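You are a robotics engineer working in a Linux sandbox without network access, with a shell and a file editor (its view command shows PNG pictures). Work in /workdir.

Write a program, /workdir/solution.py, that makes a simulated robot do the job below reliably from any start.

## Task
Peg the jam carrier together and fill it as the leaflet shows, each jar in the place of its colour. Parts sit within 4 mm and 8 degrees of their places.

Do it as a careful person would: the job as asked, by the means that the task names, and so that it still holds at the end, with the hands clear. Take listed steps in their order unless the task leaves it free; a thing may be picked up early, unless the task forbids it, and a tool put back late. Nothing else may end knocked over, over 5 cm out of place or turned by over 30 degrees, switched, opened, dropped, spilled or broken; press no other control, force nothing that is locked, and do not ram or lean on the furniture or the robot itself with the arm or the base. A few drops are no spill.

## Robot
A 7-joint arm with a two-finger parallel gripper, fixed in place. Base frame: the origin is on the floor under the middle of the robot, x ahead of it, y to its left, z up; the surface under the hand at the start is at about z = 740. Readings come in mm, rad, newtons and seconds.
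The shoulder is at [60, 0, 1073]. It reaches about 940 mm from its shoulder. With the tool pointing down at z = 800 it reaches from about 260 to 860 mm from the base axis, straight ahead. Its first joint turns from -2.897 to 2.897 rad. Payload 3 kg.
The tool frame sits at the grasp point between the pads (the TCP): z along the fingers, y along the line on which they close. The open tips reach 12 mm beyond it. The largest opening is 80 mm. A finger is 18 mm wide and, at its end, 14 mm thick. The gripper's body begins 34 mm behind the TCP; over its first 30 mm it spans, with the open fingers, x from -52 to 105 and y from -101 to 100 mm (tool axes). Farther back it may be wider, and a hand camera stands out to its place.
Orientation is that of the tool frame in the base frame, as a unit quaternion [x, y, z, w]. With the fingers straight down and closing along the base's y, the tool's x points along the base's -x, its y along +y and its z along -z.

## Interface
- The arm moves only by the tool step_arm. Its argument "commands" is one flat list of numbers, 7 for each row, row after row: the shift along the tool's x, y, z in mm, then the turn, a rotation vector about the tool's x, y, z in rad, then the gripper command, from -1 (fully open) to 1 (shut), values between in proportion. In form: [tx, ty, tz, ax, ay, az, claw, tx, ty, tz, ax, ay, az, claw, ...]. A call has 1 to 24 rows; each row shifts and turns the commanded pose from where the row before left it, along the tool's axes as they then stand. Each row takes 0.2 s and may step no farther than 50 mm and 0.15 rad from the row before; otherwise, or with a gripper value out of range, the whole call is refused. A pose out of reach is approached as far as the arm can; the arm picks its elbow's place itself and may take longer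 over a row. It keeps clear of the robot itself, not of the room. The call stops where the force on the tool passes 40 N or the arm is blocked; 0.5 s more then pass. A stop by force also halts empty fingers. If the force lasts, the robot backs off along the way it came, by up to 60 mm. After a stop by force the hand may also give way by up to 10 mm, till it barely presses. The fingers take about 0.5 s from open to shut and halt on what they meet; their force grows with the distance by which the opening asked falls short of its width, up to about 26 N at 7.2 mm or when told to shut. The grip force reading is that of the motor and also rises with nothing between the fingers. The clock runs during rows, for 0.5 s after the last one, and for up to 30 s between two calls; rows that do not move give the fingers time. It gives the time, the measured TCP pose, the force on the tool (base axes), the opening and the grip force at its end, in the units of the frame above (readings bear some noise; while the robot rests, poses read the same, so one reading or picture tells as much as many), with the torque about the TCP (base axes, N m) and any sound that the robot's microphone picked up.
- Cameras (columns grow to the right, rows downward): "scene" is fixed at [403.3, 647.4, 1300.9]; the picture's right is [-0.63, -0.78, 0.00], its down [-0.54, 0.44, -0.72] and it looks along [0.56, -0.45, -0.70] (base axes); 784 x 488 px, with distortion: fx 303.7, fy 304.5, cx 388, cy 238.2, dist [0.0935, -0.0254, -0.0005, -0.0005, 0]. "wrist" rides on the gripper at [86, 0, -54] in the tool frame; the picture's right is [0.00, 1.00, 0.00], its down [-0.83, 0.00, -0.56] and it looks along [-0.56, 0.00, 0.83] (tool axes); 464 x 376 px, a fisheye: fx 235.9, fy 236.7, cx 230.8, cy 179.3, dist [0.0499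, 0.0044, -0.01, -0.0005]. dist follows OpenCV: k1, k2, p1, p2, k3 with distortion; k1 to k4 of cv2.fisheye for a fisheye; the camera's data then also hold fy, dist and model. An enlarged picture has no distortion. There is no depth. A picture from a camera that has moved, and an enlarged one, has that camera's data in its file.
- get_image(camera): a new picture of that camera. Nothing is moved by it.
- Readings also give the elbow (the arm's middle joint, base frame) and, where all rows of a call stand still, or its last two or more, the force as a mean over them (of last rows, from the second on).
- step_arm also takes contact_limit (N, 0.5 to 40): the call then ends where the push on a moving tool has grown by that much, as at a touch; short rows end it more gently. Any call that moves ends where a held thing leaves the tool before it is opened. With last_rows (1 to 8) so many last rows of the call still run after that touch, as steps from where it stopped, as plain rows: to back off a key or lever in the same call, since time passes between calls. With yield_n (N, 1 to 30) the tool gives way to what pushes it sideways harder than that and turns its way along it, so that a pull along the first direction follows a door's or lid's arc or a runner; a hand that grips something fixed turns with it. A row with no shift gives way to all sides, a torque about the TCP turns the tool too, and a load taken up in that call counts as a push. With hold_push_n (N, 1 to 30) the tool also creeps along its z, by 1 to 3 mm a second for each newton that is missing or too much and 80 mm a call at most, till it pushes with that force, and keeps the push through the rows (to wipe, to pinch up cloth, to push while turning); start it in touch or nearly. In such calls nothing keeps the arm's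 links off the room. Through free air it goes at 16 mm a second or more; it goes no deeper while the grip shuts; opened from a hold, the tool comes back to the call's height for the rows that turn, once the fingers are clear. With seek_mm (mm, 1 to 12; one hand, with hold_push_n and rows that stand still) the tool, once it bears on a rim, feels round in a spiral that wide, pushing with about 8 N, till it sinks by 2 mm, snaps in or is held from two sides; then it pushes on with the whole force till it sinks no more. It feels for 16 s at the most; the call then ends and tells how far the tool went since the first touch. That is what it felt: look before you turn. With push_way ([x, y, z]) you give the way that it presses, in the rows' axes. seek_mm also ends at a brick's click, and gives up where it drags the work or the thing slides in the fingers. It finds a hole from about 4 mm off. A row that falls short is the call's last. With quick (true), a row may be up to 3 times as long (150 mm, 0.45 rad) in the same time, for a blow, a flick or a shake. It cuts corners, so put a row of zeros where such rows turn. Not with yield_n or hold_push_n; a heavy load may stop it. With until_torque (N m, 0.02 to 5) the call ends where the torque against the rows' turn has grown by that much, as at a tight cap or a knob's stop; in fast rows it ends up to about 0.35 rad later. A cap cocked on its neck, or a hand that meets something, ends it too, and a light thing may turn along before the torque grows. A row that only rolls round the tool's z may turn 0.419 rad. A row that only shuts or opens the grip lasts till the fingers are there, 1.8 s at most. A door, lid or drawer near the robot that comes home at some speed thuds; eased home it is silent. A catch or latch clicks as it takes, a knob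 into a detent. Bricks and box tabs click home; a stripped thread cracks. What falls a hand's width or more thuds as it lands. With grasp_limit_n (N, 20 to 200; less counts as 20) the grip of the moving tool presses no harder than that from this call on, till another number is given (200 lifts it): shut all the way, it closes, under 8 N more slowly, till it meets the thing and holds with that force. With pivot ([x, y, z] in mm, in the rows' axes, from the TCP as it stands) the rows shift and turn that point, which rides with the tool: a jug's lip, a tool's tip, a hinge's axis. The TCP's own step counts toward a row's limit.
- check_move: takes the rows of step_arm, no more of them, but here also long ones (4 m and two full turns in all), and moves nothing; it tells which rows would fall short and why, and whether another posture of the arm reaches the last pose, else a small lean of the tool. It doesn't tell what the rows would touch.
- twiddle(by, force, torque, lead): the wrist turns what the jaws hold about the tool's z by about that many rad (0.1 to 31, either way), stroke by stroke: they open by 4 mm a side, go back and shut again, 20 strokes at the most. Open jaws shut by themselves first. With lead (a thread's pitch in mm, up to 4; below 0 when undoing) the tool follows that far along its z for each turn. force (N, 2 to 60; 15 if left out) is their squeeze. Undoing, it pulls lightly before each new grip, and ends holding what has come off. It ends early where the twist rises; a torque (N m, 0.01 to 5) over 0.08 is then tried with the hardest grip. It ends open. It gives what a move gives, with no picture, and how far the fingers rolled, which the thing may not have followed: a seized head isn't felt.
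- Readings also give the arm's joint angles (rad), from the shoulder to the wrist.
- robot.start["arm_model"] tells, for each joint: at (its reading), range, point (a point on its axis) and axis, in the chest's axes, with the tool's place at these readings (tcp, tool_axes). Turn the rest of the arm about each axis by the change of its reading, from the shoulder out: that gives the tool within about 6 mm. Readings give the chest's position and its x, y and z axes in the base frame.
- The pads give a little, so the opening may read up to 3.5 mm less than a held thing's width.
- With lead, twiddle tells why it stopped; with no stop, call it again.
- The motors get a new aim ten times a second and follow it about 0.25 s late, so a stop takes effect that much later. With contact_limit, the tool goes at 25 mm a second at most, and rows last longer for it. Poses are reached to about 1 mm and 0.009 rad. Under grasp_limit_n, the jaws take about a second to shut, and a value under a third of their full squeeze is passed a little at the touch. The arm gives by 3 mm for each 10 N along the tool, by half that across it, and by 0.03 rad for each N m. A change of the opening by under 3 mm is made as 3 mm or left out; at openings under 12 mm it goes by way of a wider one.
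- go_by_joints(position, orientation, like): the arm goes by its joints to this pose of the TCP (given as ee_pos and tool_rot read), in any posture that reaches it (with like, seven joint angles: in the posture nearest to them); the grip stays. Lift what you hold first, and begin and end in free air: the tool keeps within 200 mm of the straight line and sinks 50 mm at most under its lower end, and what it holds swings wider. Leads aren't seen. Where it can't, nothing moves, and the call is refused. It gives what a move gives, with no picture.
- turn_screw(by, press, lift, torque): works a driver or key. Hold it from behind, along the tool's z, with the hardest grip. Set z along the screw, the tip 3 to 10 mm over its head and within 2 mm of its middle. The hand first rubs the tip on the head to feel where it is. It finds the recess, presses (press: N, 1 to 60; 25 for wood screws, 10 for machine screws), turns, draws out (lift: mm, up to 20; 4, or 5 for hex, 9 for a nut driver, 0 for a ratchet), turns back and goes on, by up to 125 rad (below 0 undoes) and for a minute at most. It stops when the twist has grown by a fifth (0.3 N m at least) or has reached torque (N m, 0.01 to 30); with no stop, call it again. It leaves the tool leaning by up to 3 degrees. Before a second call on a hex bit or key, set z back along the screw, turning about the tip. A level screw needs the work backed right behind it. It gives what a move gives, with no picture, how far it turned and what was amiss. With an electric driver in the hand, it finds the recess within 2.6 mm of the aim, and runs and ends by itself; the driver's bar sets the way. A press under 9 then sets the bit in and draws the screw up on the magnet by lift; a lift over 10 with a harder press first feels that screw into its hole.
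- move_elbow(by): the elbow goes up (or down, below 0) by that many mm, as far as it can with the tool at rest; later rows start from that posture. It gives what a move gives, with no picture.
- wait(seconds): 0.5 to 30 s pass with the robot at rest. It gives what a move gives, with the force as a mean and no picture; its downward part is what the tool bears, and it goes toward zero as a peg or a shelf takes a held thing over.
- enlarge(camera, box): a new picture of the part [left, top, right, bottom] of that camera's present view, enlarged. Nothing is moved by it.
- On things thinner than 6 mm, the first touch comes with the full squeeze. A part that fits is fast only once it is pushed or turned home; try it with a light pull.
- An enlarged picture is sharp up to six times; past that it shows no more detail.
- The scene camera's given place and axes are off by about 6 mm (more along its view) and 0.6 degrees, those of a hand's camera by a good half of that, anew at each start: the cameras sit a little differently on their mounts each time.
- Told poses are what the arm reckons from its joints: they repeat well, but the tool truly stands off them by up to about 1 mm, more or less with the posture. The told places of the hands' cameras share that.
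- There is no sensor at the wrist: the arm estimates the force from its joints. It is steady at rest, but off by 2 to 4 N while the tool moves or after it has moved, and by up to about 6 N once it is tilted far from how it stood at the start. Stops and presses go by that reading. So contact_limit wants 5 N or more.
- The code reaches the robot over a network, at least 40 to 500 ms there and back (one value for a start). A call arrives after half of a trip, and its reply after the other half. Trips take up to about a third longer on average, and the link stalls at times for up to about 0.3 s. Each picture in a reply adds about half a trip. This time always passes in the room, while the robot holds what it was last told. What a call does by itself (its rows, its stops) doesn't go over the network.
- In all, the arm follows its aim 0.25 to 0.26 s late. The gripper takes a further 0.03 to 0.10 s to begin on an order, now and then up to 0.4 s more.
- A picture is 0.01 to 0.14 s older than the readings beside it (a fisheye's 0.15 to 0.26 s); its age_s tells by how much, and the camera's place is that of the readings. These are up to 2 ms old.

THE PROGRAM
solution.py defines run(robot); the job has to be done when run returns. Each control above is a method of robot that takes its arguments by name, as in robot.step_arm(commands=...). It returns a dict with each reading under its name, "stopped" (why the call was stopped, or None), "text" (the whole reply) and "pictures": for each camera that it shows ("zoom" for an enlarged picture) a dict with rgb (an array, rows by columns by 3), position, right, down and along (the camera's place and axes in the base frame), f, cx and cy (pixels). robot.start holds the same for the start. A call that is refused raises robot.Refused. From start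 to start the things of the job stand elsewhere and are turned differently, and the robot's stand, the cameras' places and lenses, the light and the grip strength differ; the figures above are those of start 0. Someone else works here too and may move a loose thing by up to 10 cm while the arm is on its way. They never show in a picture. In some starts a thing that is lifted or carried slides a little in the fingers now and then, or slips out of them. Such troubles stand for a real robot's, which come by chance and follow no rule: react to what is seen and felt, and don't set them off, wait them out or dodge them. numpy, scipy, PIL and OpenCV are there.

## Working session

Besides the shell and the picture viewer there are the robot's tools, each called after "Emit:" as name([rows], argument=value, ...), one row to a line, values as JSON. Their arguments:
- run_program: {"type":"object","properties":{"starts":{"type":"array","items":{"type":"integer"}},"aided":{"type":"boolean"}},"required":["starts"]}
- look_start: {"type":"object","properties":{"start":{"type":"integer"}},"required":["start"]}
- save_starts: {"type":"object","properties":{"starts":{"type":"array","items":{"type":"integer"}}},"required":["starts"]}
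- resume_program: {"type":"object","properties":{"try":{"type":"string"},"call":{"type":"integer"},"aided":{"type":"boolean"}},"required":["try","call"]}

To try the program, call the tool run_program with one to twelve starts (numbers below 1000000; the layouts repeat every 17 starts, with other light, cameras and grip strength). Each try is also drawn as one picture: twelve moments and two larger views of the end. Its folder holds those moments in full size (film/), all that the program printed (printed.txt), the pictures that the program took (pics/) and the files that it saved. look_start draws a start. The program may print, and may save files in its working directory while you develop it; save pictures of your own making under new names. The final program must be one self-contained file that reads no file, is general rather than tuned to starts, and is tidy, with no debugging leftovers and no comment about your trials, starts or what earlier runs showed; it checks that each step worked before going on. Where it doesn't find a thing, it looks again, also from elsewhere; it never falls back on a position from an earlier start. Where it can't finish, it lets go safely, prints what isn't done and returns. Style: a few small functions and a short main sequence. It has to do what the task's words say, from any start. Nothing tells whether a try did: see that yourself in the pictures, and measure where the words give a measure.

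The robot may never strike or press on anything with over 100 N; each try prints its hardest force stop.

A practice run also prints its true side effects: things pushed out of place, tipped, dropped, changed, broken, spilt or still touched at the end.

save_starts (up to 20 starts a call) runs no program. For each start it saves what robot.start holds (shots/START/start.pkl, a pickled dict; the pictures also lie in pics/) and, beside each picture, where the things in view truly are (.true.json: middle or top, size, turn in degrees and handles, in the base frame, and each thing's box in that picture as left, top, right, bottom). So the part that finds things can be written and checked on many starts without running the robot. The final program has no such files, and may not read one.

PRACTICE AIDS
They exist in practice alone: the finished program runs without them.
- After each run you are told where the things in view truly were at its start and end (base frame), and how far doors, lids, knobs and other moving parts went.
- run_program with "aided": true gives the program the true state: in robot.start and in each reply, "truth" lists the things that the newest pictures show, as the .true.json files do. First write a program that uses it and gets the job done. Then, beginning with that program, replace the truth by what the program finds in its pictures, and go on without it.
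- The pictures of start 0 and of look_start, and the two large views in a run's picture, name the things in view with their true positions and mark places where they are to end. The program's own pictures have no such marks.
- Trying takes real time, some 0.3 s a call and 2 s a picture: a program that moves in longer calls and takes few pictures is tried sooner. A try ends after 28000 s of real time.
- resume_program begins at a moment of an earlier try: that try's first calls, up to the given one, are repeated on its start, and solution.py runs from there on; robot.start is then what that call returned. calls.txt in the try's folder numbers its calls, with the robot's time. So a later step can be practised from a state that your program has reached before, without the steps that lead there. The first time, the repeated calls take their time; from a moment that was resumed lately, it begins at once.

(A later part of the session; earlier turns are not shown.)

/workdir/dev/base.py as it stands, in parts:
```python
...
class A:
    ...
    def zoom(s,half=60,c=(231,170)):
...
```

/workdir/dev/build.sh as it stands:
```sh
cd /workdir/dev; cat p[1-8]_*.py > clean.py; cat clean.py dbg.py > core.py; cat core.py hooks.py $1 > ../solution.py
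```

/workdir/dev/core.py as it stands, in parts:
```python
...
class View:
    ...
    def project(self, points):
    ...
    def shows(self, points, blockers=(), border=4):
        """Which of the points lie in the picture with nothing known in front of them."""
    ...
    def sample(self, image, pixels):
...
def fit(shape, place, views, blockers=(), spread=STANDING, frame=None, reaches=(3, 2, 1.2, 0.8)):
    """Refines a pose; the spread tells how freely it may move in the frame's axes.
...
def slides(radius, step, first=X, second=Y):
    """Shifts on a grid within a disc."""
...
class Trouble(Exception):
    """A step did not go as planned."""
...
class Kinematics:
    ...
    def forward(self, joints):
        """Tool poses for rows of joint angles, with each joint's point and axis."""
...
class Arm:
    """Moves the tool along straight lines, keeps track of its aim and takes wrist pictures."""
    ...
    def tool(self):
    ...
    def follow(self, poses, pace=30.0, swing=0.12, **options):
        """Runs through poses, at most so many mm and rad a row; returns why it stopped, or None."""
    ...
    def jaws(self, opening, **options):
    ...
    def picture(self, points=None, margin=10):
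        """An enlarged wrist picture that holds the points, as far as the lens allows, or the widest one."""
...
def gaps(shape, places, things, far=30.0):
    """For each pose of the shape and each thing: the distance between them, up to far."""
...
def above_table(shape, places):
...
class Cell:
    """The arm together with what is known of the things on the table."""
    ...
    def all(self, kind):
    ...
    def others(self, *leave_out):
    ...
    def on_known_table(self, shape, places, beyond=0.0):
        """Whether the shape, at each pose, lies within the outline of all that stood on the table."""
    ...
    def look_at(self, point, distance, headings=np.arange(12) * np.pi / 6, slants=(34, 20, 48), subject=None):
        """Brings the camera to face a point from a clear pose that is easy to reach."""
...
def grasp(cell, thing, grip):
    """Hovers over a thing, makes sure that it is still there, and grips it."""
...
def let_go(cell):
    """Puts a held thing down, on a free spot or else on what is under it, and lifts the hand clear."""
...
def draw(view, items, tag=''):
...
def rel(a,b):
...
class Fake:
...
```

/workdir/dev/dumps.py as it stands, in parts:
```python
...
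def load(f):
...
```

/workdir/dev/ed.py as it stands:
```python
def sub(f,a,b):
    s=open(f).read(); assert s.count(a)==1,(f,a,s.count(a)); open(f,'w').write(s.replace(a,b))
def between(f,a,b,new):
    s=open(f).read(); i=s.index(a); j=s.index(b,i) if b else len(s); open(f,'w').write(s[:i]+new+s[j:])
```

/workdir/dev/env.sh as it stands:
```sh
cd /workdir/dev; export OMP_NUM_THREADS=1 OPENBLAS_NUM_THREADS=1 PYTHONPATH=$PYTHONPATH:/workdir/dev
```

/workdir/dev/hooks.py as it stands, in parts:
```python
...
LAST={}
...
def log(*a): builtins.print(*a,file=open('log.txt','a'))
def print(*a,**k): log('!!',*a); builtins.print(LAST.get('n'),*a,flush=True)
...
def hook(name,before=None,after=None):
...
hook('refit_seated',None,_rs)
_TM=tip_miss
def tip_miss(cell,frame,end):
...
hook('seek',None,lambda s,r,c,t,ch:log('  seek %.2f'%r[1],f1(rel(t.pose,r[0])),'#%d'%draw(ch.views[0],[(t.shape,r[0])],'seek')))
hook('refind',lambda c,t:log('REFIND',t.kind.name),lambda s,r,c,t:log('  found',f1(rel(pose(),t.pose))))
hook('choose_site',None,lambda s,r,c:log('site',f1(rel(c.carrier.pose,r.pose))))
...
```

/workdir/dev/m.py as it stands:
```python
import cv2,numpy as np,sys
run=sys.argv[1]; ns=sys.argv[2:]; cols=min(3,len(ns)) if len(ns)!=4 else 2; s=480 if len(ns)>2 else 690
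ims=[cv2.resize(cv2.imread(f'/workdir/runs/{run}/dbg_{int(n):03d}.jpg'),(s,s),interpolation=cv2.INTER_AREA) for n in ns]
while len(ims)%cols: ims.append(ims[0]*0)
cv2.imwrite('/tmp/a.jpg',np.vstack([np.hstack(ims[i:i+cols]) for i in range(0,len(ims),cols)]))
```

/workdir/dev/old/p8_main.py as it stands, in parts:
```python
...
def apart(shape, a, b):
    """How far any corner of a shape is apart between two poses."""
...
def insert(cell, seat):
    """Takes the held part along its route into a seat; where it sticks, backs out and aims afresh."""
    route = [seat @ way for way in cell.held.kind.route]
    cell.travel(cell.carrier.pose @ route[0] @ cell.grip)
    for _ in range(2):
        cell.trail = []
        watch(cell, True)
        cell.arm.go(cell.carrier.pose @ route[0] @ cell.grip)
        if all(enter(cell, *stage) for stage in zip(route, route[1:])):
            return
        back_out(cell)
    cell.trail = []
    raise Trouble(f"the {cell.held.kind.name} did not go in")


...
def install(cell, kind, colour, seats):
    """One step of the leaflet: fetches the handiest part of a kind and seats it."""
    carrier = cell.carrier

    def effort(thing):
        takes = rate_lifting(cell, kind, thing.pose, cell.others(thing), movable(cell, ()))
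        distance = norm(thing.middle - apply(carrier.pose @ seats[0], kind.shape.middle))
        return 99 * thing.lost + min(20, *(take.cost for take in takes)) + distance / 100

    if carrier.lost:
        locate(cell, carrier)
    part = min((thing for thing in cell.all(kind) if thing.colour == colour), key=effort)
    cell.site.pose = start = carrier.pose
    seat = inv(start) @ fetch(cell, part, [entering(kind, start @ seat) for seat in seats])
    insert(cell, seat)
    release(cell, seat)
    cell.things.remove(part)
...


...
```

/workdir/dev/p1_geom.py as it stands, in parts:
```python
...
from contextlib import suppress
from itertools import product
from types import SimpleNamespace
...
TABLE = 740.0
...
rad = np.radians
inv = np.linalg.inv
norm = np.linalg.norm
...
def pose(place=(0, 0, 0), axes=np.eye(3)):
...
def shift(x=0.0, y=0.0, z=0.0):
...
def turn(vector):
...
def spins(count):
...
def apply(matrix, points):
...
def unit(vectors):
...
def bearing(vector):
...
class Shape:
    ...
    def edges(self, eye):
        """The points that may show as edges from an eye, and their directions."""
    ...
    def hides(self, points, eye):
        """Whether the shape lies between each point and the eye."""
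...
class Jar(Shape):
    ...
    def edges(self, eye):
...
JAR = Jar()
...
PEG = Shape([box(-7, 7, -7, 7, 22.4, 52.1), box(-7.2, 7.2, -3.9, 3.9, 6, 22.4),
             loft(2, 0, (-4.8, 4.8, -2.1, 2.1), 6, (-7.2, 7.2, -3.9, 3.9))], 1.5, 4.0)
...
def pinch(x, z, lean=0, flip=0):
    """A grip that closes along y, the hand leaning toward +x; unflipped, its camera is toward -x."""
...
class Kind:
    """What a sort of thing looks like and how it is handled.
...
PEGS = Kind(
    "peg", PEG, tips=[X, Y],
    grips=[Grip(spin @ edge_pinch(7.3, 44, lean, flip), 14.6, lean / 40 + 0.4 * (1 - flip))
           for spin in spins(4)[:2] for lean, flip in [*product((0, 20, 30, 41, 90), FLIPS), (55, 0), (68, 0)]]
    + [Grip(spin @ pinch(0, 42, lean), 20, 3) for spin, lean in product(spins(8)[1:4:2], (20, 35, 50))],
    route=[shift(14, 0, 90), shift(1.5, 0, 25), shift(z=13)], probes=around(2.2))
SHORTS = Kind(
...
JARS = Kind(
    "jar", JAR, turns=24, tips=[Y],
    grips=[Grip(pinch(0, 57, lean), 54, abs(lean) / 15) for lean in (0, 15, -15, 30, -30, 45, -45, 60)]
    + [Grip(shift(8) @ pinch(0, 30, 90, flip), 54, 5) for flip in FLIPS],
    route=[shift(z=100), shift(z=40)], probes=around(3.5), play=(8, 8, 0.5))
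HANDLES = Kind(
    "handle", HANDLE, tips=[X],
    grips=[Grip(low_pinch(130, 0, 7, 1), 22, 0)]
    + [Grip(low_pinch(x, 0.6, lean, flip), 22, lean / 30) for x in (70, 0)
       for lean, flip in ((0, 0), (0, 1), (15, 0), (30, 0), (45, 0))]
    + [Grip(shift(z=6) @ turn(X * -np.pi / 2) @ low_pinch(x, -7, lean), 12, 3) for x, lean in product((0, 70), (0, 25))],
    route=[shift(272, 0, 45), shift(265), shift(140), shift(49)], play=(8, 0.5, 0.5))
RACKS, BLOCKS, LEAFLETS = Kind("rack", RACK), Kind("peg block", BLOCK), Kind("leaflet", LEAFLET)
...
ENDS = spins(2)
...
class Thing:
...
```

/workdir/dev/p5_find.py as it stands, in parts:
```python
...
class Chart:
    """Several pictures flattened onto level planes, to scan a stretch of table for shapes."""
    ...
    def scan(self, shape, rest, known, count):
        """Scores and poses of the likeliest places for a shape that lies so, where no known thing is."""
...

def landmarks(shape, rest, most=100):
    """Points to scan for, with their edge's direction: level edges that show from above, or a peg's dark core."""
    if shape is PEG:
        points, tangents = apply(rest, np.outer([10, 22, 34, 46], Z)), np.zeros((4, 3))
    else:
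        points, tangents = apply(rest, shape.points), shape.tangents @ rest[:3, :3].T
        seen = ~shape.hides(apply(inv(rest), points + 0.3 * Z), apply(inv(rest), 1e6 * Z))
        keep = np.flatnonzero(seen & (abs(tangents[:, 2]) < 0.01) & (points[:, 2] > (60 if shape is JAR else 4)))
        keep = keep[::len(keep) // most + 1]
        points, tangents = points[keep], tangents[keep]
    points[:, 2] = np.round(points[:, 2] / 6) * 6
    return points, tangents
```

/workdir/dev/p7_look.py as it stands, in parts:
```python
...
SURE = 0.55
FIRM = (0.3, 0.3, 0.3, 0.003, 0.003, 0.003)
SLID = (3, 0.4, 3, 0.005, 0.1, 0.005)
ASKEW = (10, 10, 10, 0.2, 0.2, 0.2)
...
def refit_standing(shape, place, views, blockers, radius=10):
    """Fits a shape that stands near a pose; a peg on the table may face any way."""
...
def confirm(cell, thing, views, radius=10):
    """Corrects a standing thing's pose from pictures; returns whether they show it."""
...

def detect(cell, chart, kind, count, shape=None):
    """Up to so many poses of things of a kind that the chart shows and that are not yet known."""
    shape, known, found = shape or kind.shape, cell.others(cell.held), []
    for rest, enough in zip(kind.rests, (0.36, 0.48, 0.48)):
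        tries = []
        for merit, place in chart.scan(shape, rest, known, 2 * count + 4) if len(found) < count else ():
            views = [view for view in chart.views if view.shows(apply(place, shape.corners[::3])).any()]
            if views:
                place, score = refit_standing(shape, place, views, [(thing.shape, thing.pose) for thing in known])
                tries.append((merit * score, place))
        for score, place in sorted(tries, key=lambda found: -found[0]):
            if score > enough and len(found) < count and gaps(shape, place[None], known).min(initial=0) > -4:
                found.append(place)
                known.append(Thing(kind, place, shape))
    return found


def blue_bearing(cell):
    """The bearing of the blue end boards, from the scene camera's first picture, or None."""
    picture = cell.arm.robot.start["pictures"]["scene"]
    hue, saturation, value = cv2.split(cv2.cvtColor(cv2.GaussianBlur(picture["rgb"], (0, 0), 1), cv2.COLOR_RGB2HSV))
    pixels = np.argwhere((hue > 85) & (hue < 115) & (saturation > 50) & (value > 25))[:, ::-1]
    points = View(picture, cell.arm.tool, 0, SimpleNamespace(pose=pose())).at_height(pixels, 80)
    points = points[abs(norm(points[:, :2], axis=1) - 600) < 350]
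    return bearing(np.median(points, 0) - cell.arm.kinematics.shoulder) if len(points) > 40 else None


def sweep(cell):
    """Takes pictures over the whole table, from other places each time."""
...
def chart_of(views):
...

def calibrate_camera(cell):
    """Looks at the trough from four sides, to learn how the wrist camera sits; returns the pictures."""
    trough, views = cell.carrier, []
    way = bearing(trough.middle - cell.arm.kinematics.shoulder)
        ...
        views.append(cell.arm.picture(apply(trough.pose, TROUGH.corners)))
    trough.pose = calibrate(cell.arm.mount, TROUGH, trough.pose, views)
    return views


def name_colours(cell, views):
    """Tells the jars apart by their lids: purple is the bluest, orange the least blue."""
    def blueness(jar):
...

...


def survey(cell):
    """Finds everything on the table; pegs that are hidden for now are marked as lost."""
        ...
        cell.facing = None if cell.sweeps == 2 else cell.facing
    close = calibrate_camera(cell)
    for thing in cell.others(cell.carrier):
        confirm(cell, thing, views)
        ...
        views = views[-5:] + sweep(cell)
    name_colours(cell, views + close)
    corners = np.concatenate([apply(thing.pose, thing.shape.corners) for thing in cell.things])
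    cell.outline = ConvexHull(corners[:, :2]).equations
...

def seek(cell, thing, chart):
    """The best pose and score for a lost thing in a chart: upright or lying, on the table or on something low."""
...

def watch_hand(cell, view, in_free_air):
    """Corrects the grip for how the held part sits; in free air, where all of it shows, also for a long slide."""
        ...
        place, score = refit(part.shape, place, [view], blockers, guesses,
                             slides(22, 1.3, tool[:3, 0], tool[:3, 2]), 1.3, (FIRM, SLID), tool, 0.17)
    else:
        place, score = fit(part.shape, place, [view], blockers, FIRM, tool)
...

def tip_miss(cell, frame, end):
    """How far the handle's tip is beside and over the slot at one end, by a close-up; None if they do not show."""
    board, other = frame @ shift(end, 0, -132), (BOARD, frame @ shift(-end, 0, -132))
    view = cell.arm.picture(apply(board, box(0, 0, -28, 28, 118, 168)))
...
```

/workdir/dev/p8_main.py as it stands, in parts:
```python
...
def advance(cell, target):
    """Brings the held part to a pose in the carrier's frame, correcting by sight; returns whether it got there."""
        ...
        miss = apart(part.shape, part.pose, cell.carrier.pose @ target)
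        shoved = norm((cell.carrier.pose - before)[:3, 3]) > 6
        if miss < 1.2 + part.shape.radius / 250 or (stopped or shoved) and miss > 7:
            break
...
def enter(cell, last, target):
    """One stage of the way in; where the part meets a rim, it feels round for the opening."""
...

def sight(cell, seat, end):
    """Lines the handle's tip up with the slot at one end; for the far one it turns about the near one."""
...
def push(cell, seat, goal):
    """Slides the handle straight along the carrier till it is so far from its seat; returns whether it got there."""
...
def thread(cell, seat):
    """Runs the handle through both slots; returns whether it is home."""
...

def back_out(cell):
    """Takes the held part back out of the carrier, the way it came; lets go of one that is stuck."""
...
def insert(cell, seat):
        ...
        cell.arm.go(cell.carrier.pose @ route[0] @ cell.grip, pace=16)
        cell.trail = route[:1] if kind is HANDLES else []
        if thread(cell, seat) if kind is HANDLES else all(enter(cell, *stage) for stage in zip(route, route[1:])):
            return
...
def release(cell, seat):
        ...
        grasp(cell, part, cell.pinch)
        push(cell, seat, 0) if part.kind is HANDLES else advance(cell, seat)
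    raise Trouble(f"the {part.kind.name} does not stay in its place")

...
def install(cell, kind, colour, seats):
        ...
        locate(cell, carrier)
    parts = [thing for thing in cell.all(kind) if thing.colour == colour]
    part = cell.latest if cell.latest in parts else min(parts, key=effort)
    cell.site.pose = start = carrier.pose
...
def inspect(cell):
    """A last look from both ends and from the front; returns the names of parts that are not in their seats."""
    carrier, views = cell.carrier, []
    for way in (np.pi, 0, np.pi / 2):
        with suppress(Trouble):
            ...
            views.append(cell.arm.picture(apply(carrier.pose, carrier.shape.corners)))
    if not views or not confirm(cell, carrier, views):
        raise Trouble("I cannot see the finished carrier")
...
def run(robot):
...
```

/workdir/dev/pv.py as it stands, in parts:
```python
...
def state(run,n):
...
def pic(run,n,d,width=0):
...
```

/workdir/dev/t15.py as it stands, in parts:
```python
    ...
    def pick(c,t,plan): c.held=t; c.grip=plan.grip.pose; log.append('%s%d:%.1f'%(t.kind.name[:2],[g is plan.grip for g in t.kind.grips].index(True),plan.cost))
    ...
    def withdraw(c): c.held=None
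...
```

```bash
. /workdir/dev/env.sh; cat > /tmp/e.py <<'E'
from ed import *
f='p1_geom.py'
sub(f,"route=[shift(14, 0, 90), shift(1.5, 0, 25), shift(z=13)]","route=[shift(20, 0, 90), shift(20, 0, 26), shift(0.5, 0, 25), shift(z=13)]")
sub(f,"""    route=[shift(272, 0, 45), shift(265), shift(140), shift(49)], play=(8, 0.5, 0.5))""",
"""    route=[shift(272, 0, 45), shift(265), shift(248), shift(140), shift(49), shift(19)], play=(8, 0.5, 0.5),
    probes=[shift(70, 0, 6) @ turn(axis / 60) @ shift(-70, 0, -6) for axis in (Y, -Y, Z, -Z, 2 * Y, -2 * Y)])""")

f='p5_find.py'
between(f,"def landmarks(",None,'''def landmarks(shape, rest, most=100):
    """Points to scan for, with their edge's direction: level edges that show from above, or a peg's dark core."""
    if shape is PEG:
        points, tangents = apply(rest, np.outer([10, 22, 34, 46], Z)), np.zeros((4, 3))
    else:
        eye = apply(inv(rest), 1e6 * Z)
        points, tangents = shape.edges(eye)
        seen = ~shape.hides(points + 0.3 * unit(eye), eye) if shape is not JAR else points[:, 2] > 60 * rest[2, 2]
        points, tangents = apply(rest, points), tangents @ rest[:3, :3].T
        keep = np.flatnonzero(seen & (abs(tangents[:, 2]) < 0.6) & (points[:, 2] > (20 if shape is JAR else 4)))
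        keep = keep[::len(keep) // most + 1]
        points, tangents = points[keep], tangents[keep]
    points[:, 2] = np.round(points[:, 2] / 6) * 6
    return points, tangents
''')

f='p7_look.py'
between(f,"def detect(","def blue_bearing",'''def detect(cell, chart, kind, count, shape=None):
    """Up to so many poses of upright things of a kind that the chart shows and that are not yet known."""
    shape, known, tries, found = shape or kind.shape, cell.others(), [], []
    for merit, place in chart.scan(shape, pose(), known, 2 * count + 4) if count else ():
        if views := [view for view in chart.views if view.shows(apply(place, shape.corners[::3])).any()]:
            place, score = refit_standing(shape, place, views, cell.blockers())
            tries.append((merit * score, place))
    for score, place in sorted(tries, key=lambda entry: -entry[0]):
        if score > 0.36 and len(found) < count and gaps(shape, place[None], known).min(initial=0) > -4:
            found.append(place)
            known.append(Thing(kind, place, shape))
    return found


def lid_colour(cell, jar, views):
    """Names an upright jar by the hue of its lid's coloured checks; keeps its name if the lid does not show."""
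    points = apply(jar.pose, slides(18, 2) + 66 * Z)
    pixels = np.concatenate([view.sample(view.rgb, view.project(points))[view.shows(points, cell.blockers(jar))]
                             for view in views])
    if len(pixels) < 100 or jar.pose[2, 2] < 0.9:
        return jar.colour
    red, green, blue = pixels[pixels.min(1) <= np.median(pixels.min(1))].mean(0)
    hue = np.degrees(np.arctan2(np.sqrt(3) * (green - blue), 2 * red - green - blue))
    return "orange" if hue > 16.5 else "red" if hue > -20 else "purple"


''')
between(f,"def name_colours(","def survey(","")
sub(f,"    close = calibrate_camera(cell)\n","    calibrate_camera(cell)\n")
sub(f,"    name_colours(cell, views + close)\n","    for jar in cell.all(JARS):\n        jar.colour = lid_colour(cell, jar, views)\n")
sub(f,"wrist camera sits; returns the pictures.\"\"\"\n    trough","wrist camera sits.\"\"\"\n    trough")
sub(f,"trough.pose, views)\n    return views\n","trough.pose, views)\n")
between(f,"def seek(","def watch_hand(",'''def look_around(cell, point, distance, ways, slants, show=None):
    """Pictures of a point from several bearings, as far as the arm gets there."""
    views = []
    for way in ways:
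        with suppress(Trouble):
            cell.look_at(point, distance, way + np.array([0, 0.4, -0.4]), slants)
            views.append(cell.arm.picture(show))
    return views


def settle(shape, guesses, views, blockers):
    """The best fit, with its score, of a thing that lies about as one of the guesses: level or askew."""
    found = [(guesses[0], 0.0)]
    for guess in guesses:
        place, score = refit_standing(shape, guess, views, blockers, 20)
        askew, better = fit(shape, place, views, blockers, ASKEW, pose(apply(place, shape.middle)), (8, 6, 4, 3, 2, 1))
        found += [(place, score), (askew, better - 0.08)]
    return max((entry for entry in found if entry[1] == 0 or above_table(shape, entry[0][None])[0] > -2),
               key=lambda entry: entry[1])


def likely_places(cell, thing, chart, hints=()):
    """Where a chart may show a lost thing, the likeliest first: upright or lying, on the table, rack or block."""
    shape, low = thing.shape, cell.all(RACKS) + cell.all(BLOCKS)
    known = [other for other in cell.others() if other not in low]
    guesses, found = [(0.7, hint) for hint in hints], []
    for rest, level in product(thing.kind.rests, (0, 16, 26)):
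        guesses += [(merit, place) for merit, place in chart.scan(shape, shift(z=level) @ rest, known, 4)
                    if not level or abs(gaps(shape, place[None], low).min()) < 5]
    blockers = [(other.shape, other.pose) for other in known]
    for merit, guess in guesses:
        if views := [view for view in chart.views if view.shows(apply(guess, shape.corners), blockers).mean() > 0.5]:
            place, score = settle(shape, [guess], views, blockers)
            if gaps(shape, place[None], known).min() > -2.5 and cell.on_known_table(shape, place[None], 200)[0]:
                found.append((merit * score, place))
    return [place for _, place in sorted(found, key=lambda entry: -entry[0])]


def examine(cell, thing, place):
    """Looks closely at where a lost thing may lie, perhaps end for end or rolled over; returns whether it does."""
    shape, middle = thing.shape, pose(apply(place, thing.shape.middle))
    ways = bearing(middle[:3, 3] - cell.arm.kinematics.shoulder) + np.array([0, 1.1, -1.1])
    views = look_around(cell, middle[:3, 3], 240 + 0.7 * shape.radius, ways, (30, 18, 42),
                        middle[:3, 3] + (shape.radius + 20) * np.vstack([np.eye(3), -np.eye(3)]))
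    guesses = [middle @ end @ inv(middle) @ place @ roll for end in ENDS for roll in spins(4)[:1 + (shape is PEG)]]
    place, score = settle(shape, guesses, views, cell.blockers()) if views else (place, 0)
    if score > SURE:
        thing.pose, thing.lost = place, False
    return score > SURE


def refind(cell, thing):
    """Searches for a lost thing, first around where it was last and then over the whole table."""
    spot, tried = np.append(thing.middle[:2], TABLE), []
    ways = bearing(spot - cell.arm.kinematics.shoulder) + np.array([0, 1.3, -1.3])
    for nearby in (True, False, False):
        views = look_around(cell, spot, 300 + thing.shape.radius / 2, ways, (25, 15, 38)) if nearby else sweep(cell)
        chart = Chart(views, spot, 260) if nearby else chart_of(views)
        for place in likely_places(cell, thing, chart, [thing.pose] * nearby)[:3] if views else ():
            if all(apart(thing.shape, place, other) > 10 for other in tried):
                tried.append(place)
                if examine(cell, thing, place):
                    return
    raise Trouble(f"I cannot find the {thing.kind.name}")


def locate(cell, thing):
    """Takes a close look at a thing, searches for it if it is not where it was, and returns it."""
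    for _ in range(3):
        if thing.lost:
            refind(cell, thing)
        slants = (45, 35, 25) if thing.kind is PEGS else (30, 18, 42)
        cell.look_at(thing.middle, 250 + 0.6 * thing.shape.radius, slants=slants, subject=thing)
        views = [cell.arm.picture(apply(thing.pose, thing.shape.corners), 22)]
        thing.lost = not confirm(cell, thing, views)
        if not thing.lost:
            if thing.kind is JARS and thing.colour != (colour := lid_colour(cell, thing, views)):
                thing.colour = colour
                raise Trouble(f"that jar turns out to be {colour}")
            return thing
    raise Trouble(f"I cannot make out the {thing.kind.name}")


''')
sub(f,"""                             slides(22, 1.3, tool[:3, 0], tool[:3, 2]), 1.3, (FIRM, SLID), tool, 0.17)""",
"""                             slides(22, 1.3, tool[:3, 0], tool[:3, 2]), 1.3, (FIRM, SLID), tool,
                             lead=0.17 if part.kind in (PEGS, JARS) else 0.07)""")
between(f,"\n\ndef tip_miss(",None,"")

f='p8_main.py'
between(f,"def sight(","def back_out(","")
sub(f,"shoved = norm((cell.carrier.pose - before)[:3, 3]) > 6","shoved = norm((cell.carrier.pose - before)[:3, 3]) > 3.5")
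sub(f,"(stopped or shoved) and miss > 7","(stopped or shoved) and miss > 6")
sub(f,"""        cell.trail = route[:1] if kind is HANDLES else []
        if thread(cell, seat) if kind is HANDLES else all(enter(cell, *stage) for stage in zip(route, route[1:])):""",
"""        if all(enter(cell, *stage) for stage in zip(route, route[1:])):""")
sub(f,"        push(cell, seat, 0) if part.kind is HANDLES else advance(cell, seat)\n","        advance(cell, seat)\n")
sub(f,"""    parts = [thing for thing in cell.all(kind) if thing.colour == colour]
""","""    if not (parts := [thing for thing in cell.all(kind) if thing.colour == colour]):
        for jar in cell.all(kind):
            locate(cell, jar)
        raise Trouble(f"I find no other {colour} jar")
""")
between(f,"    carrier, views = cell.carrier, []\n    for way in (np.pi","    if not views or",'''    carrier = cell.carrier
    views = look_around(cell, carrier.middle, 380, bearing(carrier.pose[:3, 0]) + rad([180, 0, 90]), (30, 20, 10),
                        apply(carrier.pose, carrier.shape.corners))
''')
f='hooks.py'
between(f,"_TM=tip_miss","hook('refind'","""hook('likely_places',None,lambda s,r,c,t,ch,*a:log('  likely',*[f1(apply(p,t.shape.middle)-TABLE*Z)+'u%.1f'%p[2,2] for p in r[:4]],'#%d'%draw(ch.views[0],[(t.shape,p) for p in r[:3]],'likely')))
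def _settle(s,r,shape,g,views,bl):
    if len(g)>1: log('  examine %.2f'%r[1],f1(rel(pose(),r[0])),'#%d'%draw(views[0],[(shape,r[0])],'examine'),len(views),'call',NC[0])
hook('settle',None,_settle)
""")
E
python3 /tmp/e.py && sh build.sh && cat > t26.py <<'E'
from pv import *
def trial(run,n,pics,kind,name,spot,colour='',hint=True):
    d=state(run,n); cell=Cell(Fake(int(run.split('start')[1]))); cell.things=d['T']; cell.carrier=d['T'][0]; cell.outline=d['rest']['outline']
    th=min([t for t in cell.all(kind) if t.colour==colour],key=lambda t:norm(t.middle[:2]-spot)); th.lost=True
    V=[pic(run,k,d) for k in pics]; t0=time.time(); S=[]
    f0=core.settle
    def f(*a): r=f0(*a); S.append(r); return r
    core.settle=f
    P=likely_places(cell,th,Chart(V,np.r_[spot,TABLE],260),[th.pose]); core.settle=f0
    print(run,name,'%.0fs'%(time.time()-t0),len(S),[(f1(apply(p,th.shape.middle)),round(p[2,2],1),[round(s,2) for q,s in S if q is p]) for p in P[:4]])
    return draw(V[0],[(th.shape,p) for p in P[:3]],name)
f1=lambda a:'['+' '.join('%.0f'%x for x in a)+']'
if __name__=='__main__':
    os.makedirs('/workdir/runs/tmp',exist_ok=True); os.chdir('/workdir/runs/tmp')
    exec(sys.argv[1])
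E
grep -n "REFIND" -B3 ../runs/021_start12/log.txt | sed -n 10,22p | cut -c1-160; grep -n "REFIND" -B3 ../runs/020_start2/log.txt | head -8 | cut -c1-160;  grep -n "REFIND" -B3 ../runs/020_start0/log.txt | head -8 | cut -c1-160; for r in 021_start12 020_start2 020_start0 022_start3; do echo $r; ls ../runs/$r/state* | xargs -n1 basename | sort -V | tail -1; done; sed -n 803,830p ../runs/022_start3/calls.txt | tr '\n' ';'
```

```text
--
289-  width 21.7
290-  stop: stopped in row 3: the held thing left the tool; the commanded pose is now the measured one [-0.3 1.3 -2.7] call 646
291-!! the arm stopped: stopped in row 3: the held thing left the tool; the commanded pose is now the measured one; trying again
292:REFIND handle
293-  seek 0.35 [12.0 -13.1 25.4 -0.8 -1.7 -180.0] #136
294-!! I cannot find the handle; trying again
295:REFIND handle
296-  seek 0.40 [11.2 -8.0 16.7 1.7 -14.1 179.1] #137
297-!! I cannot find the handle; trying again
298:REFIND handle
299-  seek 0.39 [10.9 -7.8 15.8 2.7 -17.6 178.7] #138
300-!! I cannot find the handle; trying again
262-  width 5.6
263-  stop: stopped in row 3: the held thing left the tool; the commanded pose is now the measured one [-1.1 -1.1 0.4] call 579
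264-!! the arm stopped: stopped in row 3: the held thing left the tool; the commanded pose is now the measured one; trying again
265:REFIND short divider
266-  found [537.1 -460.9 740.0 -0.0 0.0 -173.4]
267-  look short divider  [0.4 5.0 0.0 0.0 0.0 0.6] 0.10 #123
268:REFIND short divider
269-  found [-128.9 710.8 740.0 0.0 0.0 -149.2]
183-  width 6.1
184-  stop: stopped in row 1: the held thing left the tool; the commanded pose is now the measured one [-3.9 1.0 1.8] call 412
185-!! the arm stopped: stopped in row 1: the held thing left the tool; the commanded pose is now the measured one; trying again
186:REFIND long divider
021_start12
state16.pkl
020_start2
state8.pkl
020_start0
state9.pkl
022_start3
state18.pkl
803 1138.3 s step_arm;804 1139.4 s wait;805 1139.5 s enlarge;806 1141.1 s step_arm;807 1142.3 s go_by_joints;808 1143.4 s wait;809 1143.5 s enlarge;810 1144.7 s step_arm;811 1146.4 s step_arm;812 1147.8 s step_arm;813 1149.2 s step_arm;814 1150.3 s step_arm;815 1151.2 s step_arm;816 1153.4 s go_by_joints;817 1156.6 s step_arm;818 1158.3 s go_by_joints;819 1159.4 s wait;820 1159.4 s enlarge;821 1160.9 s go_by_joints;822 1162.0 s wait;823 1162.1 s enlarge;824 1165.2 s go_by_joints;825 1166.3 s wait;826 1166.3 s enlarge;827 1174.7 s go_by_joints;828 1175.7 s wait;829 1175.8 s enlarge;830 1177.2 s go_by_joints;
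```

```bash
. /workdir/dev/env.sh; for a in "021_start12 646" "020_start2 579" "020_start0 412" "022_start3 816"; do set -- $a; echo $1; awk -v n=$2 '$1>n && /enlarge/{print $1}' ../runs/$1/calls.txt | head -4 | tr '\n' ' '; ls ../runs/$1/pics | grep zoom.png | sort -n | awk -F_ -v n=$2 '$1+0>n-(n==816?579:0)' | head -4 | tr '\n' ' '; echo; done; ls ../runs/022_start3/pics | sort -n | head -3; grep -n "^PICK" ../runs/020_start2/log.txt | tail -1;  grep -n "^PICK" ../runs/020_start0/log.txt | tail -1; grep -n "^PICK" ../runs/021_start12/log.txt | tail -1
```

```text
021_start12
649 652 655 659 648_zoom.png 651_zoom.png 656_zoom.png 660_zoom.png 
020_start2
582 585 588 591 581_zoom.png 592_zoom.png 596_zoom.png 599_zoom.png 
020_start0
416 419 422 425 418_zoom.png 423_zoom.png 426_zoom.png 429_zoom.png 
022_start3
820 823 826 829 627_zoom.png 632_zoom.png 637_zoom.png 647_zoom.png 
627_zoom.json
627_zoom.png
632_zoom.json
260:PICK short divider  grip 0 cost 2.0 at [234.3 577.2] call 570
181:PICK long divider  grip 0 cost 2.5 at [512.1 345.6] call 403
287:PICK handle  grip 0 cost 1.5 at [233.2 273.6] call 635
```

```bash
. /workdir/dev/env.sh; cat > /tmp/p.py <<'E'
import json,glob,sys
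for run,n in (("021_start12",646),("020_start2",579),("020_start0",412),("022_start3",816)):
    C=[int(l.split()[0]) for l in open(f'/workdir/runs/{run}/calls.txt') if 'enlarge' in l]
    P=sorted(int(f.split('/')[-1].split('_')[0]) for f in glob.glob(f'/workdir/runs/{run}/pics/*zoom.json'))
    C=C[-len(P):]
    print(run,len(C),len(P),[(p,round(json.load(open(f'/workdir/runs/{run}/pics/{p:03d}_zoom.json'))['f'])) for c,p in zip(C,P) if c>n][:4])
E
python3 /tmp/p.py
```

```text
021_start12 204 204 [(699, 221), (702, 221), (706, 221), (710, 221)]
020_start2 279 279 [(630, 221), (633, 221), (636, 221), (639, 221)]
020_start0 115 115 [(455, 221), (458, 221), (461, 221), (464, 221)]
022_start3 142 142 [(875, 216), (878, 216), (881, 216), (885, 216)]
```

```bash
. /workdir/dev/env.sh; python3 t26.py "
trial('021_start0',15,[706,709,712],JARS,'jar',np.array([560.,-60]),'orange')
trial('021_start12',16,[699,702,706],HANDLES,'handle',np.array([233.,274]))
trial('020_start2',8,[630,633,636],SHORTS,'short',np.array([234.,577]))
trial('020_start0',9,[455,458,461],LONGS,'long',np.array([512.,345]))
trial('022_start3',18,[875,878,881],PEGS,'peg',np.array([-94.,672]))
"; python3 m.py tmp 0 1 2 3 4
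```

```text
021_start0 jar 2s 8 [('[589 -127 767]', np.float64(0.0), [np.float32(0.72)]), ('[356 -181 770]', np.float64(-0.1), [np.float32(0.5)]), ('[580 -118 773]', np.float64(1.0), [np.float32(0.38)]), ('[572 -81 767]', np.float64(-0.0), [np.float32(0.37)])]
021_start12 handle 5s 9 [('[228 258 751]', np.float64(0.0), [np.float32(0.74)]), ('[234 258 746]', np.float64(1.0), [np.float32(0.33)]), ('[122 345 751]', np.float64(-0.0), [np.float32(0.27)]), ('[185 280 751]', np.float64(-0.0), [np.float32(0.25)])]
020_start2 short 8s 24 [('[242 584 769]', np.float64(1.0), [np.float32(0.81)]), ('[242 584 769]', np.float64(1.0), [np.float32(0.82)]), ('[242 584 769]', np.float64(1.0), [np.float32(0.82)]), ('[217 557 810]', np.float64(0.0), [np.float32(0.36)])]
020_start0 long 8s 24 [('[512 346 763]', np.float64(1.0), [np.float32(0.74)]), ('[512 346 763]', np.float64(1.0), [np.float32(0.74)]), ('[512 344 774]', np.float64(1.0), [np.float32(0.57)]), ('[511 513 767]', np.float64(1.0), [np.float32(0.53)])]
022_start3 peg 4s 24 [('[-76 632 747]', np.float64(0.0), [np.float32(0.71)]), ('[-73 638 747]', np.float64(0.0), [np.float32(0.5)]), ('[104 443 767]', np.float64(0.0), [np.float32(0.57)]), ('[66 600 770]', np.float64(0.3), [np.float32(0.39)])]
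```

View /tmp/a.jpg

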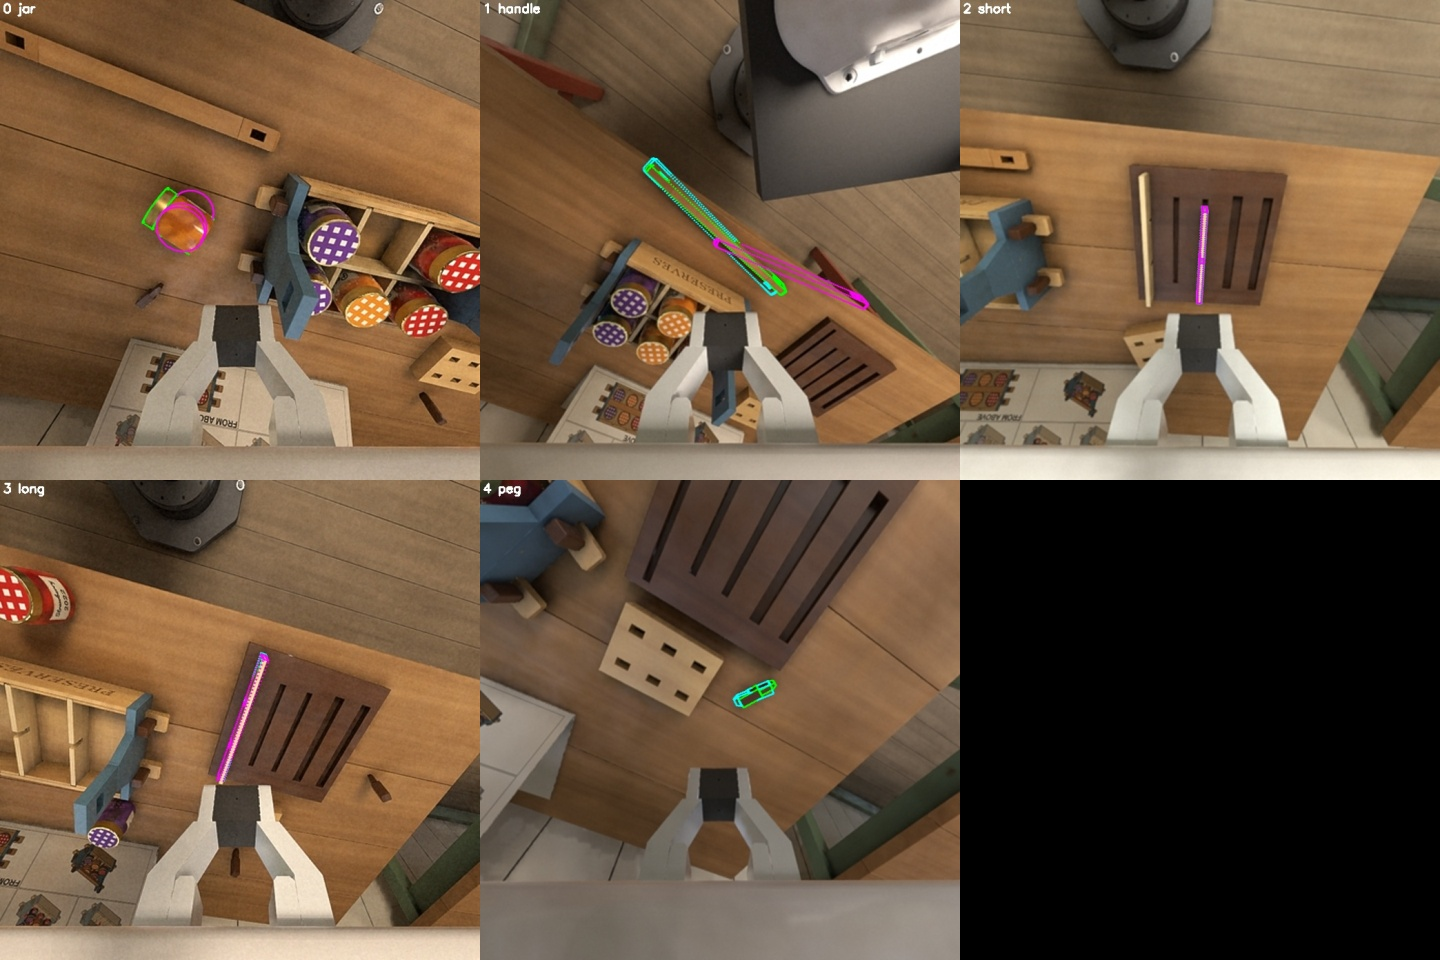

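```bash
. /workdir/dev/env.sh; cat > /tmp/e.py <<'E'
from ed import *
f='p7_look.py'
between(f,"        chart = Chart(views, spot, 260) if nearby","    raise Trouble(f\"I cannot find the {thing.kind.name}\")",'''        places = views and likely_places(cell, thing, Chart(views, spot, 260) if nearby else chart_of(views))
        for place in islice(filter(is_new, places), 3):
            tried.append(place)
            if examine(cell, thing, place):
                return
''')
sub(f,"""    ways = bearing(spot - cell.arm.kinematics.shoulder) + np.array([0, 1.3, -1.3])
""","""    ways = bearing(spot - cell.arm.kinematics.shoulder) + np.array([0, 1.3, -1.3])

    def is_new(place):
        return all(apart(thing.shape, place @ spin, other) > 10 for other in tried for spin in thing.kind.turns)

""")
sub(f,"def likely_places(cell, thing, chart, hints=()):","def likely_places(cell, thing, chart):")
sub(f,"guesses, found = [(0.7, hint) for hint in hints], []","guesses, found = [(0.7, thing.pose)], []")
sub('p1_geom.py',"from itertools import product","from itertools import islice, product")
sub('t26.py',",260),[th.pose])",",260))")
E
python3 /tmp/e.py; sh build.sh; cat t15.py
```

```text
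import core
from data import *
K={k.name:k for k in (TROUGHS,BOARDS,JARS,HANDLES,RACKS,BLOCKS,LEAFLETS,SHORTS,LONGS,PEGS)}
def go(i):
    d=dataset(i); T=truth_things(d); cell=Cell(Fake(i)); L,cell.outline=pickle.load(open(f'surv{i}.pkl','rb')); log=[]; t0=time.time()
    for n,p,c,l in L:
        t=Thing(K[n],p); t.colour=c; t.lost=l; cell.things.append(t)
        if n=='peg' and not l and p[2,2]>.5: t.pose=min((u for u in T if u.kind is PEGS),key=lambda u:norm(u.middle-t.middle)).pose
    cell.carrier=cell.things[0]; cell.arm.aim=pose()
    def locate(c,t):
        if t.lost: t.pose=max((u for u in T if u.kind is PEGS),key=lambda u:min(norm(u.middle[:2]-p[:2,3]) for n,p,_,l in L if not l)).pose; t.lost=False
    def pick(c,t,plan): c.held=t; c.grip=plan.grip.pose; log.append('%s%d:%.1f'%(t.kind.name[:2],[g is plan.grip for g in t.kind.grips].index(True),plan.cost))
    def put(c,p): log[-1]+='>(%d,%d°)'%(norm(p[:2,3]-c.held.pose[:2,3]),np.degrees(norm(rotvec(inv(p)@c.held.pose))))*1; c.held.pose=p; c.held=None
    def withdraw(c): c.held=None
    core.locate,core.pick,core.put_down,core.insert,core.withdraw,core.watch,core.seat_error=locate,pick,put,lambda c,s:0,withdraw,lambda c:0,lambda *a:0
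    try:
        make_room(cell); log.append('|')
        for s in STEPS: install(cell,*s)
    except Trouble as t:
        log.append('FAIL '+str(t)); pickle.dump(([(t.kind.name,t.pose,t.colour,t.lost,t.shape) for t in cell.things],cell.outline,cell.site.pose if cell.site else None),open(f'/tmp/fail{i}.pkl','wb'))
    print(i,*log,round(time.time()-t0),flush=True)
for i in map(int,sys.argv[1:]): go(i)
```

```bash
. /workdir/dev/env.sh; cat > /tmp/e.py <<'E'
from ed import *
sub('t15.py',"t.lost=False\n    def pick(c,t,plan): c.held=t; c.grip=plan.grip.pose;","t.lost=False\n        return t\n    def pick(c,t,plan): c.held=t; c.pinch=plan.grip; c.grip=plan.grip.pose;")
sub('t15.py',"core.withdraw,core.watch,core.seat_error=locate,pick,put,lambda c,s:0,withdraw,lambda c:0,lambda *a:0","core.release=locate,pick,put,lambda c,s:0,lambda c,s:withdraw(c)")
E
python3 /tmp/e.py; (python3 t13.py 0 1 2 3 4 5 6 7 8 > /tmp/o1 2>&1 & python3 t13.py 9 10 11 12 13 14 15 16 > /tmp/o2 2>&1; wait); cat /tmp/o1 /tmp/o2 | sed "s/'//g; s/,//g"
```

```text
0 [tro0 rac1 end1 end1 sho2 sho1 lon1 jarr2 jarp148 jaro211 jarp348 jarr0 jaro0 han1 peg2 peg2 peg1 peg4 peg1 peg1] 1 37
1 [tro1 rac2 end1 end1 sho1 sho2 lon1 jaro100 jaro0 jarp245 jarp90 jarr1 jarr1 han1 peg2 peg2 peg2 peg2 peg2 peg2] 1 36
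2 [tro2 rac1 end1 end0 sho1 sho1 lon1 jarp252 jarp160 jaro1 jaro120 jarr0 jarr2 han1 peg1 peg1 peg0 peg2 peg1 LOST] 1 39
3 [tro2 rac1 end2 end1 sho2 sho2 lon2 jarp109 jaro2 jarr1 jaro149 jarp197 jarr3 han2 peg2 peg2 peg2 peg2 peg2 peg1] 1 34
4 [tro1 rac2 end2 end2 sho1 sho2 lon2 jarp222 jaro126 jarp123 jarr2 jaro2 jarr2 han1 peg2 peg1 peg1 peg4 peg1 peg1] 1 35
5 [tro1 rac0 end1 end1 sho1 sho1 lon1 jarp168 jarr2 jaro2 jarp129 jaro124 jarr1 han1 peg1 peg1 peg2 peg2 peg2 peg2] 1 38
6 [tro1 rac2 end2 end2 sho2 sho2 lon2 jaro256 jarr1 jarp153 jaro1 jarp165 jarr1 han1 peg3 peg2 peg2 peg2 peg1 peg2] 1 34
7 [tro0 rac2 end1 end1 sho2 sho2 lon1 jaro1 jarp173 jarr1 jaro125 jarp294 jarr1 han2 peg2 peg2 peg1 peg1 peg2 peg5] 1 32
8 [tro1 rac1 end1 end1 sho1 sho1 lon1 jarp138 jaro239 jarp200 jaro0 jarr1 jarr1 han1 peg1 peg2 peg1 peg2 peg1 peg2] 1 32
9 [tro2 rac1 end0 end1 sho2 sho1 lon1 jaro239 jarp136 jarp142 jaro2 jarr2 jarr2 han2 peg1 peg2 peg2 peg3 peg2 peg3] 1 33
10 [tro1 rac1 end1 end1 sho2 sho2 lon1 jaro89 jarp160 jarr1 jaro2 jarr1 jarp168 han1 peg2 peg2 peg2 peg1 peg2 peg0] 1 32
11 [tro0 rac0 end0 end1 sho2 sho1 lon1 jarr2 jaro124 jaro0 jarp120 jarp198 jarr1 han1 peg2 peg1 peg1 peg1 peg2 peg1] 1 33
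12 [tro1 rac0 end0 end0 sho1 sho1 lon1 jarp153 jarr0 jaro1 jaro122 jarr1 jarp89 han1 peg2 peg1 peg0 peg2 peg5 LOST] 1 36
13 [tro1 rac1 end1 end1 sho2 sho1 lon2 jaro1 jarp130 jarp92 jarr1 jaro130 jarr1 han1 peg1 peg2 peg2 peg2 peg1 peg1] 1 32
14 [tro0 rac1 end1 end1 sho1 sho1 lon1 jarp148 jaro162 jaro2 jarr1 jarp242 jarr1 han1 peg1 peg1 peg1 peg1 peg1 peg1] 1 35
15 [tro1 rac1 end0 end0 sho1 sho0 lon1 jarp114 jaro206 jarp112 jarr1 jaro0 jarr1 han1 peg1 peg1 peg1 peg0 peg0 peg1] 1 31
16 [tro1 rac1 end1 end1 sho0 sho1 lon1 jaro0 jarp90 jaro114 jarr1 jarr1 jarp254 han1 peg1 peg1 peg1 peg0 peg1 peg0] 1 30
```

```bash
. /workdir/dev/env.sh; (python3 t15.py 0 1 2 3 4 5 6 7 8 > /tmp/o1 2>&1 & python3 t15.py 9 10 11 12 13 14 15 16 > /tmp/o2 2>&1; wait); cat /tmp/o1 /tmp/o2 | sed -E 's/:[0-9]+\.[0-9]//g'
```

```text
Still running in the background as job /tmp/bash_jobs.1000/2e4d31d34cd0 (pid 5863).
```

```bash
. /workdir/dev/env.sh; cat > drop.py <<'E'

# ---- DEV ONLY: deliberate drops, to test the recovery
ODDS={'peg':.5,'jar':.4,'end board':.7,'short divider':.7,'long divider':.8,'handle':.8,'trough':.4}
def _let_fall(cell,poses,pace):
    arm=cell.arm; real=arm.robot; claw=1-(cell.pinch.width+6)/40
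    class R:
        def step_arm(s,commands,**k):
            c=list(commands); n=len(c)//7
            for i in range(max(0,n-3),n): c[7*i+6]=claw
            return real.step_arm(commands=c,**k)
    arm.robot=R()
    try: arm.follow(poses,pace=pace)
    finally: arm.robot=real
    arm.jaws(0); raise Trouble('DEV DROP')
_PICK=pick
def pick(cell,thing,plan):
    r=LAST.setdefault('rng',np.random.default_rng(int(abs(cell.carrier.pose[0,3])*1000)))
    if getattr(thing,'fell',0) or r.random()>ODDS[thing.kind.name]: return _PICK(cell,thing,plan)
    thing.fell=1; arm=cell.arm
    if r.random()<.6:
        h=r.uniform(25,75); log('DROP',thing.kind.name,'lift %d'%h,'call',NC[0])
        thing.pose=plan.start; grasp(cell,thing,plan.grip); _let_fall(cell,[shift(z=h)@arm.aim],6)
    _PICK(cell,thing,plan); LAST['fall']=(cell,r.uniform(70,160))
_SW=Arm.swing
def _swing(self,goal,joints):
    if not LAST.get('fall'): return _SW(self,goal,joints)
    cell,far=LAST.pop('fall'); T=self.kinematics.forward(np.linspace(self.joints,joints,40))[0]
    k=min(20,int(np.argmax(np.r_[norm(T[:,:3,3]-T[0,:3,3],axis=1)>far,True])))
    log('DROP',cell.held.kind.name,'swing %d'%far,'height %d'%above_table(cell.held.shape,(self.tool@inv(cell.grip))[None])[0],'call',NC[0])
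    _let_fall(cell,[T[k]],35)
Arm.swing=_swing
_P2=persist
def persist(cell,step,*a):
    try: return _P2(cell,step,*a)
    except Trouble as t:
        print('GAVE UP:',t); let_go(cell); cell.held=None; cell.trail=[]
        if cell.latest in cell.things and cell.latest is not cell.carrier: cell.latest.kind=Kind('junk',cell.latest.shape)
        KINDS['junk']=cell.latest.kind
E
sleep 240; cat /tmp/o1 /tmp/o2 | sed -E 's/:[0-9]+\.[0-9]//g'
```

```text
0 pe13>(114,98°) | en0 en0 pe3 pe2 pe13>(265,72°) pe4 pe2 sh0 sh0 lo0 ja0 ja0 ja0 ja0 ja0 ja3>(257,69°) ja0 ha0 pe6 pe0 93
1 ja0>(241,156°) tr1>(80,29°) | en0 en0 ja0>(310,142°) pe3 pe12>(152,65°) pe2 pe2 pe13>(137,174°) pe2 sh0 sh0 lo0 ja0 ja4 ja3 ja0 ja0 ja0 ha0 pe13>(622,50°) pe1 pe1 154
2 ja0>(150,108°) tr2>(72,95°) | en0 en0 pe3 pe13>(365,178°) ja0>(267,146°) pe3 pe2 pe2 sh0 sh0 lo0 ja0 ja0 ja0 ja0 ja2 ja0 ha0 pe5 pe1 86
3 ja0>(185,85°) tr3>(56,74°) | en0 en0 pe3 pe2 pe2 pe2 sh0 sh0 lo0 ja0 ja5 ja1 ja5 ja0 ja0 ha0 pe1 pe1 59
4 tr3>(60,28°) | en0 en0 ja0>(295,107°) pe3 pe2 pe2 pe2 sh0 sh0 lo0 ja0 ja6 ja0 ja0 ja0 ja0 ha0 pe1 pe0 80
5 FAIL I find no way to shift the handle 13
6 | en0 en0 pe2 pe2 pe4 pe2 sh0 sh0 lo0 ja0 ja4 ja0 ja0 ja0 ja0 ha0 pe3 pe1 58
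7 ha0>(207,160°) | en0 en0 pe2 ja0>(103,114°) pe3 pe2 pe2 sh0 sh0 lo0 ja0 ja0 ja0 ja0 ja0 ja0 ha0 pe1 pe10 86
8 pe13>(380,107°) ha6>(526,81°) tr1>(82,95°) | en0 en0 ja0>(322,38°) pe3 pe2 pe2 pe2 sh0 sh0 lo0 ja0 ja0 ja0 ja4 ja0 ja0 pe13>(915,88°) ha0 pe1 pe1 99
9 | en0 en0 pe2 pe2 pe1>(547,60°) pe2 pe3>(764,65°) pe4 sh0 sh0 lo0 ja0 ja0 ja0 ja0 ja0 ja0 ha0 pe1 pe26>(683,175°) pe1 82
10 | en0 en0 pe2 pe2 pe13>(95,96°) pe2 pe2 sh0 sh0 lo0 ja0 ja0 ja0 ja0 ja0 ja1 ha0 pe1 pe1 70
11 tr3>(40,24°) | en0 en0 pe13>(238,83°) pe3 pe1>(282,156°) ja0>(231,113°) pe3 pe1>(300,102°) pe2 pe2 sh0 sh0 lo0 ja0 ja0 ja0 ja0 ja0 ja1 ha1>(365,0°) ha0 pe6 pe0 118
12 | en0 en0 pe13>(27,56°) pe2 pe3 pe2 pe1>(226,2°) pe2 sh0 sh0 lo0 ja0 ja0 ja0 ja0 ja0 ja0 ha0 pe16>(838,44°) pe1 pe0 92
13 tr3>(28,54°) | en0 en0 pe13>(158,75°) pe2 pe12>(269,108°) ja0>(199,147°) pe3 pe2 pe2 sh0 sh0 lo0 ja0 ja4 ja1 ja0 ja0 ja0 ha1>(358,56°) ha0 pe1 pe0 105
14 | en0 en0 pe2 pe2 pe2 pe2 sh0 sh0 lo0 ja0 ja0 ja0 ja4 ja0 ja0 ha0 pe1 pe1 56
15 | en0 en0 pe2 pe2 pe2 pe2 sh0 sh0 lo0 ja4 ja0 ja0 ja0 ja0 ja0 ha0 pe1 pe1 58
16 ha6>(188,49°) tr1>(40,34°) | en0 en0 pe3 pe3 pe2 pe13>(255,136°) pe2 sh0 sh0 lo0 ja0 ja4 ja1 ja5 ja0 ja0 ha0 pe1 pe4 70
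```

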